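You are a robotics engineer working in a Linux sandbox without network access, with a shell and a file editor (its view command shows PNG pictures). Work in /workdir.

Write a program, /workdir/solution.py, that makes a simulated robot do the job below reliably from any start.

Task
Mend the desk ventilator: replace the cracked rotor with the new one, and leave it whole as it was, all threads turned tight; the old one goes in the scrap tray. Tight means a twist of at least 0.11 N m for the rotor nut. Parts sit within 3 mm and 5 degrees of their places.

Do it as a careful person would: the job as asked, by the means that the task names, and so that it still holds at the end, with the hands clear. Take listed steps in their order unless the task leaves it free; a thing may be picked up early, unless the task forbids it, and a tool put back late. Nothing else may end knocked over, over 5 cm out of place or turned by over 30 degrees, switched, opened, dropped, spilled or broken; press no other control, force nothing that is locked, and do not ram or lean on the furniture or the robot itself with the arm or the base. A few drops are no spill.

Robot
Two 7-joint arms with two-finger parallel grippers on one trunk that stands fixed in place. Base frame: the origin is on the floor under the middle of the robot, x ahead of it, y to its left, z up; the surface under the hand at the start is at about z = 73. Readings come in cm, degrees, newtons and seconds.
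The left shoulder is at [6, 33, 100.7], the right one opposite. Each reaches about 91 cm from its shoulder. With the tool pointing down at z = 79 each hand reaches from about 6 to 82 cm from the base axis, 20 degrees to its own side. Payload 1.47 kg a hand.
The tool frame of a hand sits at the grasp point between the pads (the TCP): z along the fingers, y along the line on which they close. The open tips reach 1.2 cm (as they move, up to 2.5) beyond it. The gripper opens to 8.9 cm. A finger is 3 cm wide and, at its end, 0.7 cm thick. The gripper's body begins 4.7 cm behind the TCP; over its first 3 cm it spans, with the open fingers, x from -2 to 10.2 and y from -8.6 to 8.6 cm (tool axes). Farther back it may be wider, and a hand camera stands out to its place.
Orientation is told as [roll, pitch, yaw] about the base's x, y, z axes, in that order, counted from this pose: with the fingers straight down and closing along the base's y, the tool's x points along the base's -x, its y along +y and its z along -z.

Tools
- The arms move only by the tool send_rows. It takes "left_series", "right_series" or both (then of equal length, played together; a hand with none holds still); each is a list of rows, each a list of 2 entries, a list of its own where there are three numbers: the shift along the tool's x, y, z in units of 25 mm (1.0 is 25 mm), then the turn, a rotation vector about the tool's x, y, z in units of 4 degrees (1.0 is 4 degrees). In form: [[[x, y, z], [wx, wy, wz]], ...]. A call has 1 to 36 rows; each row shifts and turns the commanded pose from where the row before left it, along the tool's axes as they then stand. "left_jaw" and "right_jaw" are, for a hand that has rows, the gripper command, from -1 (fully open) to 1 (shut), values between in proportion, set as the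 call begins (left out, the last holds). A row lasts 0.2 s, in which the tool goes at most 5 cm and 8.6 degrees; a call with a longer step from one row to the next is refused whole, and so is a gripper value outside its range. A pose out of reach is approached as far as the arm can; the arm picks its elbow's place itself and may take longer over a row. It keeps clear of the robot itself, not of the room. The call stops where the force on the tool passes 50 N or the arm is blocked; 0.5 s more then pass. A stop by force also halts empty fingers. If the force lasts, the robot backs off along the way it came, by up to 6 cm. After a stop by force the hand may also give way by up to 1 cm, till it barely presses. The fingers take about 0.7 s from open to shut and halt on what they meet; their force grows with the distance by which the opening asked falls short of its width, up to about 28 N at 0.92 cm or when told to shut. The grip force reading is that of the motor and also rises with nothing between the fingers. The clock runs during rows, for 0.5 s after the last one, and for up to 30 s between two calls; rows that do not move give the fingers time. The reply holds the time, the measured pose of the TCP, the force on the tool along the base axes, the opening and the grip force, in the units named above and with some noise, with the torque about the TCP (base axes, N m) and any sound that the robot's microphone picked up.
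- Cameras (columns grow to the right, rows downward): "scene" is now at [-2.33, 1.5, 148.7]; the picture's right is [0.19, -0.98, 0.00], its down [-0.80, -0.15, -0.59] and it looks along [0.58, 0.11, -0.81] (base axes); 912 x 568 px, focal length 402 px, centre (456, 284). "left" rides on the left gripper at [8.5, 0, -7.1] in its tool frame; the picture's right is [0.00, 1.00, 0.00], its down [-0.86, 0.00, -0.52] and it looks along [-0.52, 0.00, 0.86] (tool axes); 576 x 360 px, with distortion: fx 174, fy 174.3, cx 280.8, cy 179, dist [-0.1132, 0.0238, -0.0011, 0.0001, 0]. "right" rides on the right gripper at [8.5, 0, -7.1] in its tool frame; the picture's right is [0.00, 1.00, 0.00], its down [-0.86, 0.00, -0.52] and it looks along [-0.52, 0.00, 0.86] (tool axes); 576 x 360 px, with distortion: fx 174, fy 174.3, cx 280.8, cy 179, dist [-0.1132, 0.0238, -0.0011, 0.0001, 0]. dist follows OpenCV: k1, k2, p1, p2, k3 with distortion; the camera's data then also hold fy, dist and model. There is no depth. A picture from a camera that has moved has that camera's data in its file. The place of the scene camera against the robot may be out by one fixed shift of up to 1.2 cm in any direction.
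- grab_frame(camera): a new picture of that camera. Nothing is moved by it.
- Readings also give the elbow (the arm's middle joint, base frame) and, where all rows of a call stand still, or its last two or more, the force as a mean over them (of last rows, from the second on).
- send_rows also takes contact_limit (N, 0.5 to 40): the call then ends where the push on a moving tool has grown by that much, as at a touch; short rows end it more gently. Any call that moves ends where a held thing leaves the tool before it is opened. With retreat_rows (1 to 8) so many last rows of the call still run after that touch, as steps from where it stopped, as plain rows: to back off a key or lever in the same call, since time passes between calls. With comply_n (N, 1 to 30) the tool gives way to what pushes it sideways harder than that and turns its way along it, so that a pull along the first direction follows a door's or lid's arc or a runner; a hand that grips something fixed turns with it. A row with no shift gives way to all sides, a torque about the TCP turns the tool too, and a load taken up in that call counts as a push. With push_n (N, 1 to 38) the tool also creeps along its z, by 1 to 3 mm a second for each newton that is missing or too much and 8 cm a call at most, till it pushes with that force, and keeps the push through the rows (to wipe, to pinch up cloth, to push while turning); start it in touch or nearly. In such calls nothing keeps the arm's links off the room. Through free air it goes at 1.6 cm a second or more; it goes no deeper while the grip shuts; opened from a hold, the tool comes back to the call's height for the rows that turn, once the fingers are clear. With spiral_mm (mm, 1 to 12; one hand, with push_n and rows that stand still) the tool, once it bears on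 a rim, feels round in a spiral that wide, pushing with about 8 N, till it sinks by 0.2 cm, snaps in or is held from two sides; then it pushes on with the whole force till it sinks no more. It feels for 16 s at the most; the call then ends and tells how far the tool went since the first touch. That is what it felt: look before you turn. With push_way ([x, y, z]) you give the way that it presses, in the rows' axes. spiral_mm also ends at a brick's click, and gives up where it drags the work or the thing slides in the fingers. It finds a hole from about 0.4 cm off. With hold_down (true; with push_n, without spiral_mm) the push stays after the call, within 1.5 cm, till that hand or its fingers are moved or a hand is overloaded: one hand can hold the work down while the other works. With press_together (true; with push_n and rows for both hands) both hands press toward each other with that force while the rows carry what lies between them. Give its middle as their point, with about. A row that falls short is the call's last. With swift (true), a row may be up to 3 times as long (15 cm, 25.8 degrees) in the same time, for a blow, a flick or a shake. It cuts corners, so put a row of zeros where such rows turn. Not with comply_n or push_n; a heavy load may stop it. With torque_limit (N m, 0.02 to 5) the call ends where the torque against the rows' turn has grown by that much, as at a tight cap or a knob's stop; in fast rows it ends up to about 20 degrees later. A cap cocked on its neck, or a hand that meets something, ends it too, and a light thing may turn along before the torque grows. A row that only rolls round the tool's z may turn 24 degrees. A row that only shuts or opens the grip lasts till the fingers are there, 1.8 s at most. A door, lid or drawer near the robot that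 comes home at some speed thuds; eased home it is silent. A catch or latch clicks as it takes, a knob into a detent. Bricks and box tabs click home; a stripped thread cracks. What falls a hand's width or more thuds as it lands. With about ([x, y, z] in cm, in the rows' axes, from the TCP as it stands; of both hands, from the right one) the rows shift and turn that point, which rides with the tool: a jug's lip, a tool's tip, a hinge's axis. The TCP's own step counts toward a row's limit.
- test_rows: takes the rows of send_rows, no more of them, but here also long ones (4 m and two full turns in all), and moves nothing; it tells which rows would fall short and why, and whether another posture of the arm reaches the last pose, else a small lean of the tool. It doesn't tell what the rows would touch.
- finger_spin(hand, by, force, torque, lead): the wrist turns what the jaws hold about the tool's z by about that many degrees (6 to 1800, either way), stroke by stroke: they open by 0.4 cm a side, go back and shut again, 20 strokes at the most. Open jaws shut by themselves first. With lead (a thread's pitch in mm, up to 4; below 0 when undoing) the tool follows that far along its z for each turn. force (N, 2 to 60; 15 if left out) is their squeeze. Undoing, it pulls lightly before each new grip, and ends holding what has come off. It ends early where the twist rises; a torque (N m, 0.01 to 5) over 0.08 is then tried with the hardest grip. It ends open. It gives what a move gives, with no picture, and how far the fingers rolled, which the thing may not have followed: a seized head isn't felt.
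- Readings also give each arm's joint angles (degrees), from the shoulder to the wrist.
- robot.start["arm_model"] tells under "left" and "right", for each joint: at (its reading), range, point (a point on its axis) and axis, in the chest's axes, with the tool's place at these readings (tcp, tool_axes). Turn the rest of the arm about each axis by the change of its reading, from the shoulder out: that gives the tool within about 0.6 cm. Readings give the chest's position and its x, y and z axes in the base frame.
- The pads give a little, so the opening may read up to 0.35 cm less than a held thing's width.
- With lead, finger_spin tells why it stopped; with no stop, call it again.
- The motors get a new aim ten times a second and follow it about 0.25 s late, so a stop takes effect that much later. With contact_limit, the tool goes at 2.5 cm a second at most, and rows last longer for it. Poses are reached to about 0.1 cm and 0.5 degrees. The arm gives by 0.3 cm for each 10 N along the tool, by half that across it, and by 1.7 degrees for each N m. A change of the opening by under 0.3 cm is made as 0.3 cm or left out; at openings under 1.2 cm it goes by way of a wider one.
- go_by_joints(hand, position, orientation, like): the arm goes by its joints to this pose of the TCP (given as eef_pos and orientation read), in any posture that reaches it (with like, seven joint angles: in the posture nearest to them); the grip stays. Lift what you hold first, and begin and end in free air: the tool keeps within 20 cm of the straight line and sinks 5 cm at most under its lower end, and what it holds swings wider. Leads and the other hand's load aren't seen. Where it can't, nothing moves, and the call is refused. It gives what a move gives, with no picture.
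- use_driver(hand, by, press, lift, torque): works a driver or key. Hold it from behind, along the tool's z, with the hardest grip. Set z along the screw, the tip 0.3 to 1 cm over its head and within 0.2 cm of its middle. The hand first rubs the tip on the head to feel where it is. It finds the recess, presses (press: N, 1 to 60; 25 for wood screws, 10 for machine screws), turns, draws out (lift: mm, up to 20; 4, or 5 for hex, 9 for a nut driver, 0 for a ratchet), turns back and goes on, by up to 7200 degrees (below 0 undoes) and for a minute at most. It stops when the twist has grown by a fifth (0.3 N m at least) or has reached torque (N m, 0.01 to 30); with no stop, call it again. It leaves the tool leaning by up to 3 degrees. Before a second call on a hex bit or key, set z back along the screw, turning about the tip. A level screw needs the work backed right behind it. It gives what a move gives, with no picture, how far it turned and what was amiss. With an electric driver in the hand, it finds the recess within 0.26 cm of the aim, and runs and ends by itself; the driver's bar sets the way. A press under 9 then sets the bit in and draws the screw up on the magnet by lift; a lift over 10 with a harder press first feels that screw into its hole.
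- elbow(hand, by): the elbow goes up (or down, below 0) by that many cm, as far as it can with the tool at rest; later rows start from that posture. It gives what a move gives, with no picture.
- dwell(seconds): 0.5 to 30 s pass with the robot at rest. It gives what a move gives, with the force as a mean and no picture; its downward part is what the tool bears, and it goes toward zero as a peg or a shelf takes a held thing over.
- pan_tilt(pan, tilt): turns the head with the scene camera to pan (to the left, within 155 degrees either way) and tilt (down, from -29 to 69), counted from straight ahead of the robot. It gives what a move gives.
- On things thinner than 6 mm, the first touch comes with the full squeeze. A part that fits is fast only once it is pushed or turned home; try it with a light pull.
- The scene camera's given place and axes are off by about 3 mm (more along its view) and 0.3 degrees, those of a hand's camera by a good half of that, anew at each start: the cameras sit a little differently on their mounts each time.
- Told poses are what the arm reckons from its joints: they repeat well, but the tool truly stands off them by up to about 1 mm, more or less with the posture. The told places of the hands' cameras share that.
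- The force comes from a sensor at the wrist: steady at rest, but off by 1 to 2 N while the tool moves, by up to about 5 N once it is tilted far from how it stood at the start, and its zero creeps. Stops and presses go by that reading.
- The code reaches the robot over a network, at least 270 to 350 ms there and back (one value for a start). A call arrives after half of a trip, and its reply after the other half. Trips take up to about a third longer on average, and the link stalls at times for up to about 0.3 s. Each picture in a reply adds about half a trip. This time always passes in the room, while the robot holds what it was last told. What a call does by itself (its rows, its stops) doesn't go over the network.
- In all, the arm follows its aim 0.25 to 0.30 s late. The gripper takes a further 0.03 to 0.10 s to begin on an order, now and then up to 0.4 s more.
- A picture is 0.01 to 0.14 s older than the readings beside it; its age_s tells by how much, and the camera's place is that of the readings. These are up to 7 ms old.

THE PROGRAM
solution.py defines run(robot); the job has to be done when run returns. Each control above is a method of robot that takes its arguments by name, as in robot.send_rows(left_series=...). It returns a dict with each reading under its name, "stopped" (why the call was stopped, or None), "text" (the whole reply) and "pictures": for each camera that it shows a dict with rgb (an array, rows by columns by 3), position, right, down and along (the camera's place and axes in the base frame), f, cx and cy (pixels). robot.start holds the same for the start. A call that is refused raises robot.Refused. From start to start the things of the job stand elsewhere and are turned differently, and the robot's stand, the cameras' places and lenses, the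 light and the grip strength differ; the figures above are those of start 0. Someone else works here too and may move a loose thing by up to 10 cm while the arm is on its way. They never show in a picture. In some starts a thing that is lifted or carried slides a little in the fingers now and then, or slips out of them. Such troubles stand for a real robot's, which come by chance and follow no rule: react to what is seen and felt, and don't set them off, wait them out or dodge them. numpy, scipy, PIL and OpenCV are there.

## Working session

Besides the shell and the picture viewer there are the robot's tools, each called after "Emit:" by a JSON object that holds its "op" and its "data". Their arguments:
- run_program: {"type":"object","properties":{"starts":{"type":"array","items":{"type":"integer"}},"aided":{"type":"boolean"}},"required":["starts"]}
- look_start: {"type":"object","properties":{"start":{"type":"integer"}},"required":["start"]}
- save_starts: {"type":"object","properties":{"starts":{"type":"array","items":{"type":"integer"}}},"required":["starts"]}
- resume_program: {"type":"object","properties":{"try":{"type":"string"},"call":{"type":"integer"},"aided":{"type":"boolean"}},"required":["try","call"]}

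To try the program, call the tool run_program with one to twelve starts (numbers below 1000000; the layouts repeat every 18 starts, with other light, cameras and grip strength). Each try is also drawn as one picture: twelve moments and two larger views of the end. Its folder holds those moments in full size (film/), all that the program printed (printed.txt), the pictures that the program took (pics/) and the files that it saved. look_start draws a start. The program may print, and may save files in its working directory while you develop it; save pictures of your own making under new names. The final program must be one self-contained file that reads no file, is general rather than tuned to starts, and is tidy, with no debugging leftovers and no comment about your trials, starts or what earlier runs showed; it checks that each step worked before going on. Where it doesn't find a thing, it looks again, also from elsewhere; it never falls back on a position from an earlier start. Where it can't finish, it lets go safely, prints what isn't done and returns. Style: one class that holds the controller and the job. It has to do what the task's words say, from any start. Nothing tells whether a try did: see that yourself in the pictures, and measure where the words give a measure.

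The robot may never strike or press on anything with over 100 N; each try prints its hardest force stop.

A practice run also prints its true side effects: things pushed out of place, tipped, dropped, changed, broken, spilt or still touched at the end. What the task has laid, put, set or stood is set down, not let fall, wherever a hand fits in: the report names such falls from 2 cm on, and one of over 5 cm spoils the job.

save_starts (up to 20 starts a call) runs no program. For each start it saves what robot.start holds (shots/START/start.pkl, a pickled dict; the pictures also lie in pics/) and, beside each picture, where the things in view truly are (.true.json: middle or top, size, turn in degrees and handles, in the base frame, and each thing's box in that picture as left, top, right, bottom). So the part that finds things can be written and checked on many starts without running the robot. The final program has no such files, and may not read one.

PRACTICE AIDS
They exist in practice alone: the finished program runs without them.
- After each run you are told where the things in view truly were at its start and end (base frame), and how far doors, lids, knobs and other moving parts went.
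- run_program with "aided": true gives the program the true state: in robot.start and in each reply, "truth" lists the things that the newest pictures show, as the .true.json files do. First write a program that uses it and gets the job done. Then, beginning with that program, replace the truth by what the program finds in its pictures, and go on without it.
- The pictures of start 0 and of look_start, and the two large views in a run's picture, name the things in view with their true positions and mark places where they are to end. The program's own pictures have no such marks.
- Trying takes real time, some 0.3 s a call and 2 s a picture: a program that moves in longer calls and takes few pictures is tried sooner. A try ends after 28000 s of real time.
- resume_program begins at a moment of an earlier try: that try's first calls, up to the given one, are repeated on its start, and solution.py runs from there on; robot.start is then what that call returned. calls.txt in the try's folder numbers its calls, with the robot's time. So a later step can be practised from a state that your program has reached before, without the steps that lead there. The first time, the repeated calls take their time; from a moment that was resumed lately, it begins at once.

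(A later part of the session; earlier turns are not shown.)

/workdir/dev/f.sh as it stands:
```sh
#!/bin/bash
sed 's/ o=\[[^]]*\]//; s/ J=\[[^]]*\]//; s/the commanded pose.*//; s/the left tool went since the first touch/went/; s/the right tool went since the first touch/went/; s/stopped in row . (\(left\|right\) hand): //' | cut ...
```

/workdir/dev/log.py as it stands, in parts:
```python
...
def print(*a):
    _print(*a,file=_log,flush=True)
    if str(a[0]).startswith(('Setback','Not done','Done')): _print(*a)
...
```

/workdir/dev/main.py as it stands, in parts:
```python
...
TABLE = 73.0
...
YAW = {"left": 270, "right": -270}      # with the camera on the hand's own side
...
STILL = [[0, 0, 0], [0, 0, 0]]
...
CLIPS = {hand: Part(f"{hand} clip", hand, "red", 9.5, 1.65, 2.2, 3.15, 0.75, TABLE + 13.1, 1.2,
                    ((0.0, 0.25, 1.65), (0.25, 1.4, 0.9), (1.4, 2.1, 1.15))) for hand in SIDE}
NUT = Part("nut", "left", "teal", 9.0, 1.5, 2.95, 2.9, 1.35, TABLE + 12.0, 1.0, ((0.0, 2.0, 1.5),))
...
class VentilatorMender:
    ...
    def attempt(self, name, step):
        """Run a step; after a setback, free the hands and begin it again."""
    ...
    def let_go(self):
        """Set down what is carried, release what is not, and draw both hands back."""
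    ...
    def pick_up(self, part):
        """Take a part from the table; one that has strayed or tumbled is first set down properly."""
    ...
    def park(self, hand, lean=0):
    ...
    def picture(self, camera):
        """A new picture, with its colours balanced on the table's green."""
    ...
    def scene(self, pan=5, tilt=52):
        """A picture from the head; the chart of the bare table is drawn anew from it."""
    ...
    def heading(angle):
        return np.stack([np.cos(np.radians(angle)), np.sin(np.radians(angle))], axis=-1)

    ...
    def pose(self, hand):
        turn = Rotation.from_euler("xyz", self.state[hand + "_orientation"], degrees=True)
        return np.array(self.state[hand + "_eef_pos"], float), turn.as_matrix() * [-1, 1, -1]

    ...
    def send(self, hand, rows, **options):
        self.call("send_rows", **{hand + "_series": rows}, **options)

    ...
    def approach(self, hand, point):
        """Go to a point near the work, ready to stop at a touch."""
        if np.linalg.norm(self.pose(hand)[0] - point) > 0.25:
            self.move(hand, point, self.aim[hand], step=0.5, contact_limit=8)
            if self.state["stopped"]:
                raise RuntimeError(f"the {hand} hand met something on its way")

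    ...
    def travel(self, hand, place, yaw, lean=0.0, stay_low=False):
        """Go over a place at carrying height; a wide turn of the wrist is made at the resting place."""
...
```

```bash
cd /workdir && sed -n 143,150p runs/026_start1/calls.txt | cut -c1-150; grep -n "^#14[4-7]" runs/026_start1/log.txt | bash dev/f.sh 160
```

```text
143 503.6 s send_rows
144 507.5 s send_rows
145 508.8 s send_rows
146 510.0 s send_rows
147 510.3 s grab_frame
148 510.9 s grab_frame
149 514.4 s send_rows
150 517.4 s go_by_joints
153:#144 507.5 scrap_old_rotor>survey>measure>travel l  p=[58.95,-1.97,94.92] F=[-0.2,0.5,-0.2] Tz=-0.01 gap=4.6 
154:#145 508.8 scrap_old_rotor>survey>measure>jaw l  p=[58.95,-1.96,94.96] F=[-0.1,0.4,0.2] Tz=-0.01 gap=6.0 
155:#146 510.0 scrap_old_rotor>survey>measure>hover l  p=[58.82,-1.94,94.42] F=[-0.5,0.1,0.3] Tz=-0.03 gap=6.0 
156:#147 PIC 19 left scrap_old_rotor>survey>measure
```

```bash
cd /workdir && cat > dev/drop1.py <<'E'

class Drops(Logged):
    def find_loose(s, part):
        hand,place,foot=super().find_loose(part)
        if part is NUT and foot==TABLE:
            v=s.view; p0=s.pose(hand)[0]
            s.approach(hand,(*(place+8.0*s.heading(s.yaw[hand])),p0[2]+2)); s.picture(hand)
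            s.approach(hand,p0); s.view=v
        return hand,place,foot
    def run(s):
        s.centre=np.array([58.9,-2.0]); s.bearing=90.; s.camera_shift['left'][:2]=(-0.34,0.14)
        s.places={'nut':np.array([26,3.1]),'left clip':np.array([32.5,-2.5]),'right clip':np.array([40.9,-29.]),'guard':np.array([35,-16.5])}
        s.let_go()
        for part,where in ((CLIPS['right'],(38,-34)),(NUT,(48,24)),(CLIPS['left'],(50,20)),(NUT,(46,26))):
            def drop():
                s.pick_up(part); h=part.hand
                s.travel(h,np.array(where,float),YAW[h]); s.held[h]=None
                s.send(h,[[[0.5,0.3,0],[0,0,0]]]*4+[STILL]*6,**{h+'_jaw':-0.3})
                print('Setback: dropped',part.name)
            s.attempt('drop',drop); s.let_go()
            s.attempt('recover',lambda:(s.pick_up(part),s.park(part.hand))); s.let_go()
        s.scene()
Main=Drops
E
cat dev/main.py dev/log.py dev/drop1.py > solution.py
```

```text
(no output)
```

Emit:
{"op": "resume_program", "data": {"try": "026_start1", "call": 147, "aided": true}}

```text
start 1: the program ran to its end; ended at 864 s after 156 calls; force stops 0; side effects: none; picture: runs/027_start1/film.png
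truly, at the start (base frame, cm): new rotor middle [37.4, 9.7, 74.4], turned -137.0 degrees; front guard middle [59.0, -2.0, 87.9], turned -90.0 degrees; rotor nut middle [59.0, -2.0, 86.0], turned -90.0 degrees; guard clip middle [59.0, 8.8, 87.2], turned -90.0 degrees; guard clip middle [59.0, -12.8, 87.2], turned -90.0 degrees; cracked rotor middle [59.0, -2.6, 83.6], turned -90.0 degrees; scrap top [69.0, 25.3, 73.4], turned -92.0 degrees; herring can middle [53.7, -26.3, 77.8], turned -56.0 degrees; desk ventilator middle [59.0, -2.0, 80.1], turned -90.0 degrees; tomato paste can middle [62.0, -26.3, 77.8], turned -100.0 degrees; tomato paste can middle [53.7, -34.6, 77.8], turned -73.0 degrees; tomato paste can middle [62.0, -34.6, 77.8], turned -88.0 degrees; card tray middle [62.0, -30.5, 74.7], turned -90.0 degrees; herring can middle [70.3, -26.3, 77.8], turned -140.0 degrees; herring can middle [70.3, -34.6, 77.8], turned -139.0 degrees; divider middle [64.0, -42.7, 78.2], turned -90.0 degrees
truly, at the end (base frame, cm): new rotor middle [37.4, 9.7, 74.4], turned -137.0 degrees; front guard middle [35.0, -16.5, 75.4], turned -134.0 degrees; rotor nut middle [29.6, -1.1, 74.0], turned -114.0 degrees; guard clip middle [46.0, 18.9, 74.0], turned -133.0 degrees; guard clip middle [40.9, -31.5, 74.0], turned -43.0 degrees; cracked rotor middle [58.9, -2.6, 83.6], turned -89.0 degrees; scrap top [69.0, 25.3, 73.4], turned -92.0 degrees; tomato paste can middle [53.7, -34.6, 77.8], turned -73.0 degrees; herring can middle [53.7, -26.3, 77.8], turned -56.0 degrees; tomato paste can middle [62.0, -34.6, 77.8], turned -88.0 degrees; divider middle [64.0, -42.7, 78.2], turned -90.0 degrees; divider middle [64.0, -45.5, 78.2], turned -90.0 degrees; divider middle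 [64.0, -48.3, 78.2], turned -90.0 degrees; tomato paste can middle [62.0, -26.3, 77.8], turned -100.0 degrees; divider block middle [64.0, -45.5, 74.2], turned 0.0 degrees; card tray middle [62.0, -30.5, 74.7], turned -90.0 degrees
Setback: dropped right clip
Setback: dropped nut
Setback: dropped left clip
Setback: dropped nut
```

```bash
cd /workdir; grep -E "LIE|Setback|CLIP|CHANGED|set_down|PIC" runs/027_start1/log.txt | sed 's/<lambda>//' | bash dev/f.sh 190 | grep -v "set_down [lr] " | head -90
```

```text
#3 PIC 1 scene pick_up>find_loose>find_loose>look_around>scene
      CLIP [32.5, -2.5, 74.0] 0
      CLIP [40.9, -29.0, 74.0] 0
#8 PIC 2 right pick_up>find_loose>find_loose>sight>measure
      LIE right clip [ 41.01 -28.95] [0. 0. 1.] true ([40.9, -29.0, 74.0], 0, -89.0)
Setback: dropped right clip
#17 PIC 3 scene pick_up>find_loose>find_loose>look_around>scene
      CLIP [38.2, -35.3, 74.0] 0
#20 PIC 4 right pick_up>find_loose>find_loose>sight>measure
      LIE right clip [ 38.25 -35.28] [0. 0. 1.] true ([38.2, -35.3, 74.0], 0, -44.0)
#26 PIC 5 scene park>free_place>scene
      CLIP [38.3, -35.5, 92.7] 0
#30 575.5 park>set_down>touch r  p=[40.9,-31.54,76.21] F=[-0.5,0.1,0.5] Tz=0.01 gap=2.23 inhand [-0.03,-0.01,2.11] tilt 0 ['TOUCH']
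#31 577.0 park>set_down>release>jaw r  p=[40.91,-31.53,76.21] F=[-0.5,0.2,0.6] Tz=0.01 gap=3.89 
#32 578.5 park>set_down>release>shift r  p=[40.92,-31.48,79.21] F=[-0.6,-0.2,0.0] Tz=0.0 gap=3.89 
#37 PIC 6 scene pick_up>find_loose>find_loose>look_around>scene
      CLIP [32.5, -2.5, 74.0] 0
      CLIP [40.9, -31.5, 74.0] 0
#40 PIC 7 left pick_up>find_loose>find_loose>sight>measure
#42 PIC 8 left pick_up>find_loose
      LIE nut [25.99  3.02] [0. 0. 1.] true ([26.0, 3.1, 74.0], 0, -132.0)
Setback: dropped nut
#52 PIC 9 scene pick_up>find_loose>find_loose>look_around>scene
      CHANGED rotor nut [26.0, 3.1, 74.0] -132.0 -> [43.0, 28.3, 74.0] -114.0 0
#56 PIC 10 left pick_up>find_loose>find_loose>sight>measure
#58 PIC 11 left pick_up>find_loose
      LIE nut [43.02 28.17] [0. 0. 1.] true ([43.0, 28.3, 74.0], 0, -114.0)
#66 PIC 12 scene park>free_place>scene
      CHANGED rotor nut [43.0, 28.3, 74.0] -114.0 -> [43.0, 28.2, 93.2] -114.0 0
#72 674.8 park>set_down>touch l  p=[26.07,2.4,75.86] F=[0.0,0.3,-0.1] Tz=-0.02 gap=2.95 inhand [-0.11,-0.04,1.86] tilt 0 ['TOUCH']
#73 676.1 park>set_down>release>jaw l  p=[26.07,2.4,75.86] F=[0.0,0.3,0.1] Tz=-0.02 gap=4.56 
#74 677.6 park>set_down>release>shift l  p=[26.09,2.43,78.85] F=[-0.2,0.4,-0.1] Tz=-0.01 gap=4.56 
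#79 PIC 13 scene pick_up>find_loose>find_loose>look_around>scene
      CHANGED rotor nut [43.0, 28.2, 93.2] -114.0 -> [26.0, 2.3, 74.0] -54.0 0
#82 PIC 14 left pick_up>find_loose>find_loose>sight>measure
      LIE left clip [32.47 -2.5 ] [0. 0. 1.] true ([32.5, -2.5, 74.0], 0, -135.0)
Setback: dropped left clip
#91 PIC 15 scene pick_up>find_loose>find_loose>look_around>scene
      CLIP [48.9, 19.0, 74.0] 0
#94 PIC 16 left pick_up>find_loose>find_loose>sight>measure
      LIE left clip [48.93 18.98] [0. 0. 1.] true ([48.9, 19.0, 74.0], 0, -133.0)
#100 PIC 17 scene park>free_place>scene
      CLIP [48.9, 19.0, 92.9] 0
#104 749.2 park>set_down>touch l  p=[46.0,18.95,76.17] F=[0.1,0.3,0.4] Tz=-0.01 gap=2.23 inhand [-0.05,-0.0,2.07] tilt 0 ['TOUCH']
#105 750.5 park>set_down>release>jaw l  p=[46.0,18.95,76.16] F=[0.0,0.4,0.0] Tz=-0.02 gap=3.89 
#106 752.1 park>set_down>release>shift l  p=[45.95,18.95,79.18] F=[0.0,0.3,-0.4] Tz=-0.01 gap=3.89 
#111 PIC 18 scene pick_up>find_loose>find_loose>look_around>scene
      CLIP [46.0, 18.9, 74.0] 0
      CLIP [40.9, -31.5, 74.0] 0
#115 PIC 19 left pick_up>find_loose>find_loose>sight>measure
#117 PIC 20 left pick_up>find_loose
      LIE nut [26.06  2.27] [0. 0. 1.] true ([26.0, 2.3, 74.0], 0, -54.0)
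Setback: dropped nut
#128 PIC 21 scene pick_up>find_loose>find_loose>look_around>scene
      CHANGED rotor nut [26.0, 2.3, 74.0] -54.0 -> [42.6, 27.3, 74.0] -38.0 0
#132 PIC 22 left pick_up>find_loose>find_loose>sight>measure
#134 PIC 23 left pick_up>find_loose
      LIE nut [42.47 27.25] [0. 0. 1.] true ([42.6, 27.3, 74.0], 0, -38.0)
#143 PIC 24 scene park>free_place>scene
      CHANGED rotor nut [42.6, 27.3, 74.0] -38.0 -> [42.7, 27.2, 93.0] -38.0 0
#149 852.1 park>set_down>touch l  p=[29.61,-0.99,75.98] F=[-0.1,0.6,0.0] Tz=-0.02 gap=2.95 inhand [-0.1,0.02,1.98] tilt 0 ['TOUCH']
#150 853.7 park>set_down>release>jaw l  p=[29.61,-0.99,75.98] F=[0.0,0.4,-0.2] Tz=-0.01 gap=4.56 
#151 855.2 park>set_down>release>shift l  p=[29.52,-0.98,79.0] F=[-0.3,0.1,-0.4] Tz=-0.03 gap=4.56 
#156 PIC 25 scene scene
      CHANGED rotor nut [42.7, 27.2, 93.0] -38.0 -> [29.6, -1.1, 74.0] -114.0 0
```

```bash
cd /workdir && python3 - <<'E'
s=open('dev/drop1.py').read()
a=s.index("        for part,where in"); 
s=s[:a]+"""        for part in (CLIPS['right'],NUT,CLIPS['left']):
            def drop():
                s.pick_up(part); h=part.hand
                s.park(h,75)
                print('Setback: tipped',part.name)
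            s.attempt('drop',drop); s.let_go()
            s.attempt('recover',lambda:(s.pick_up(part),s.park(part.hand))); s.let_go()
        s.scene()
Main=Drops
"""
open('dev/drop2.py','w').write(s)
E
cat dev/main.py dev/log.py dev/drop2.py > solution.py
```

```text
(no output)
```

Emit:
{"op": "resume_program", "data": {"try": "026_start1", "call": 147, "aided": true}}

```text
start 1: the program ran to its end; ended at 907 s after 284 calls; force stops 0; side effects: cf clip is still touched; picture: runs/028_start1/film.png
truly, at the start (base frame, cm): new rotor middle [37.4, 9.7, 74.4], turned -137.0 degrees; front guard middle [59.0, -2.0, 87.9], turned -90.0 degrees; rotor nut middle [59.0, -2.0, 86.0], turned -90.0 degrees; guard clip middle [59.0, 8.8, 87.2], turned -90.0 degrees; guard clip middle [59.0, -12.8, 87.2], turned -90.0 degrees; cracked rotor middle [59.0, -2.6, 83.6], turned -90.0 degrees; scrap top [69.0, 25.3, 73.4], turned -92.0 degrees; herring can middle [53.7, -26.3, 77.8], turned -56.0 degrees; desk ventilator middle [59.0, -2.0, 80.1], turned -90.0 degrees; tomato paste can middle [62.0, -26.3, 77.8], turned -100.0 degrees; tomato paste can middle [53.7, -34.6, 77.8], turned -73.0 degrees; tomato paste can middle [62.0, -34.6, 77.8], turned -88.0 degrees; card tray middle [62.0, -30.5, 74.7], turned -90.0 degrees; herring can middle [70.3, -26.3, 77.8], turned -140.0 degrees; herring can middle [70.3, -34.6, 77.8], turned -139.0 degrees; divider middle [64.0, -42.7, 78.2], turned -90.0 degrees
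truly, at the end (base frame, cm): new rotor middle [37.4, 9.7, 74.4], turned -137.0 degrees; front guard middle [35.0, -16.5, 75.4], turned -134.0 degrees; rotor nut middle [26.0, 3.1, 74.0], turned -132.0 degrees; guard clip middle [32.5, -2.5, 74.0], turned -135.0 degrees; guard clip middle [30.6, 28.1, 94.5], turned 73.0 degrees; cracked rotor middle [58.9, -2.6, 83.6], turned -89.0 degrees; scrap top [69.0, 25.3, 73.4], turned -92.0 degrees; desk ventilator middle [58.9, -2.0, 80.1], turned -89.0 degrees; scrap tray middle [69.0, 25.3, 74.4], turned -92.0 degrees
 way there; nothing moved
Setback in clearing the right hand: nothing was felt under the hand
Setback in clearing the right hand: it found no way there; nothing moved
Setback in 'drop': it found no way there; nothing moved
Setback in clearing the right hand: it found no way there; nothing moved
Setback in clearing the right hand: nothing was felt under the hand
Setback in clearing the right hand: it found no way there; nothing moved
Setback in 'drop': it found no way there; nothing moved
Setback in clearing the right hand: it found no way there; nothing moved
Setback in clearing the right hand: nothing was felt under the hand
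Setback in clearing the right hand: it found no way there; nothing moved
Setback in clearing the right hand: it found no way there; nothing moved
Setback in clearing the right hand: nothing was felt under the hand
Setback in clearing the right hand: it found no way there; nothing moved
Setback in 'recover': it found no way there; nothing moved
Setback in clearing the right hand: it found no way there; nothing moved
Setback in clearing the right hand: nothing was felt under the hand
Setback in clearing the right hand: it found no way there; nothing moved
Setback in 'recover': it found no way there; nothing moved
Setback in clearing the right hand: it found no way there; nothing moved
Setback in clearing the right hand: nothing was felt under the hand
Setback in clearing the right hand: it found no way there; nothing moved
Setback in 'recover': it found no way there; nothing moved
Setback in clearing the right hand: it found no way there; nothing moved
Setback in clearing the right hand: nothing was felt under the hand
Setback in clearing the right hand: it found no way there; nothing moved
Setback in 'recover': it found no way there; nothing moved
Setback in clearing the right hand: it found no way there; nothing moved
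Setback in clearing the right hand: nothing was felt under the hand
Setback in clearing the right hand: it found no way there; nothing moved
Setback in 'recover': it found no way there; nothing moved
Setback in clearing the right hand: it found no way there; nothing moved
Setback in clearing the right hand: nothing was felt under the hand
Setback in clearing the right hand: it found no way there; nothing moved
Setback in clearing the right hand: it found no way there; nothing moved
Setback in clearing the right hand: nothing was felt under the hand
Setback in clearing the right hand: it found no way there; nothing moved
```

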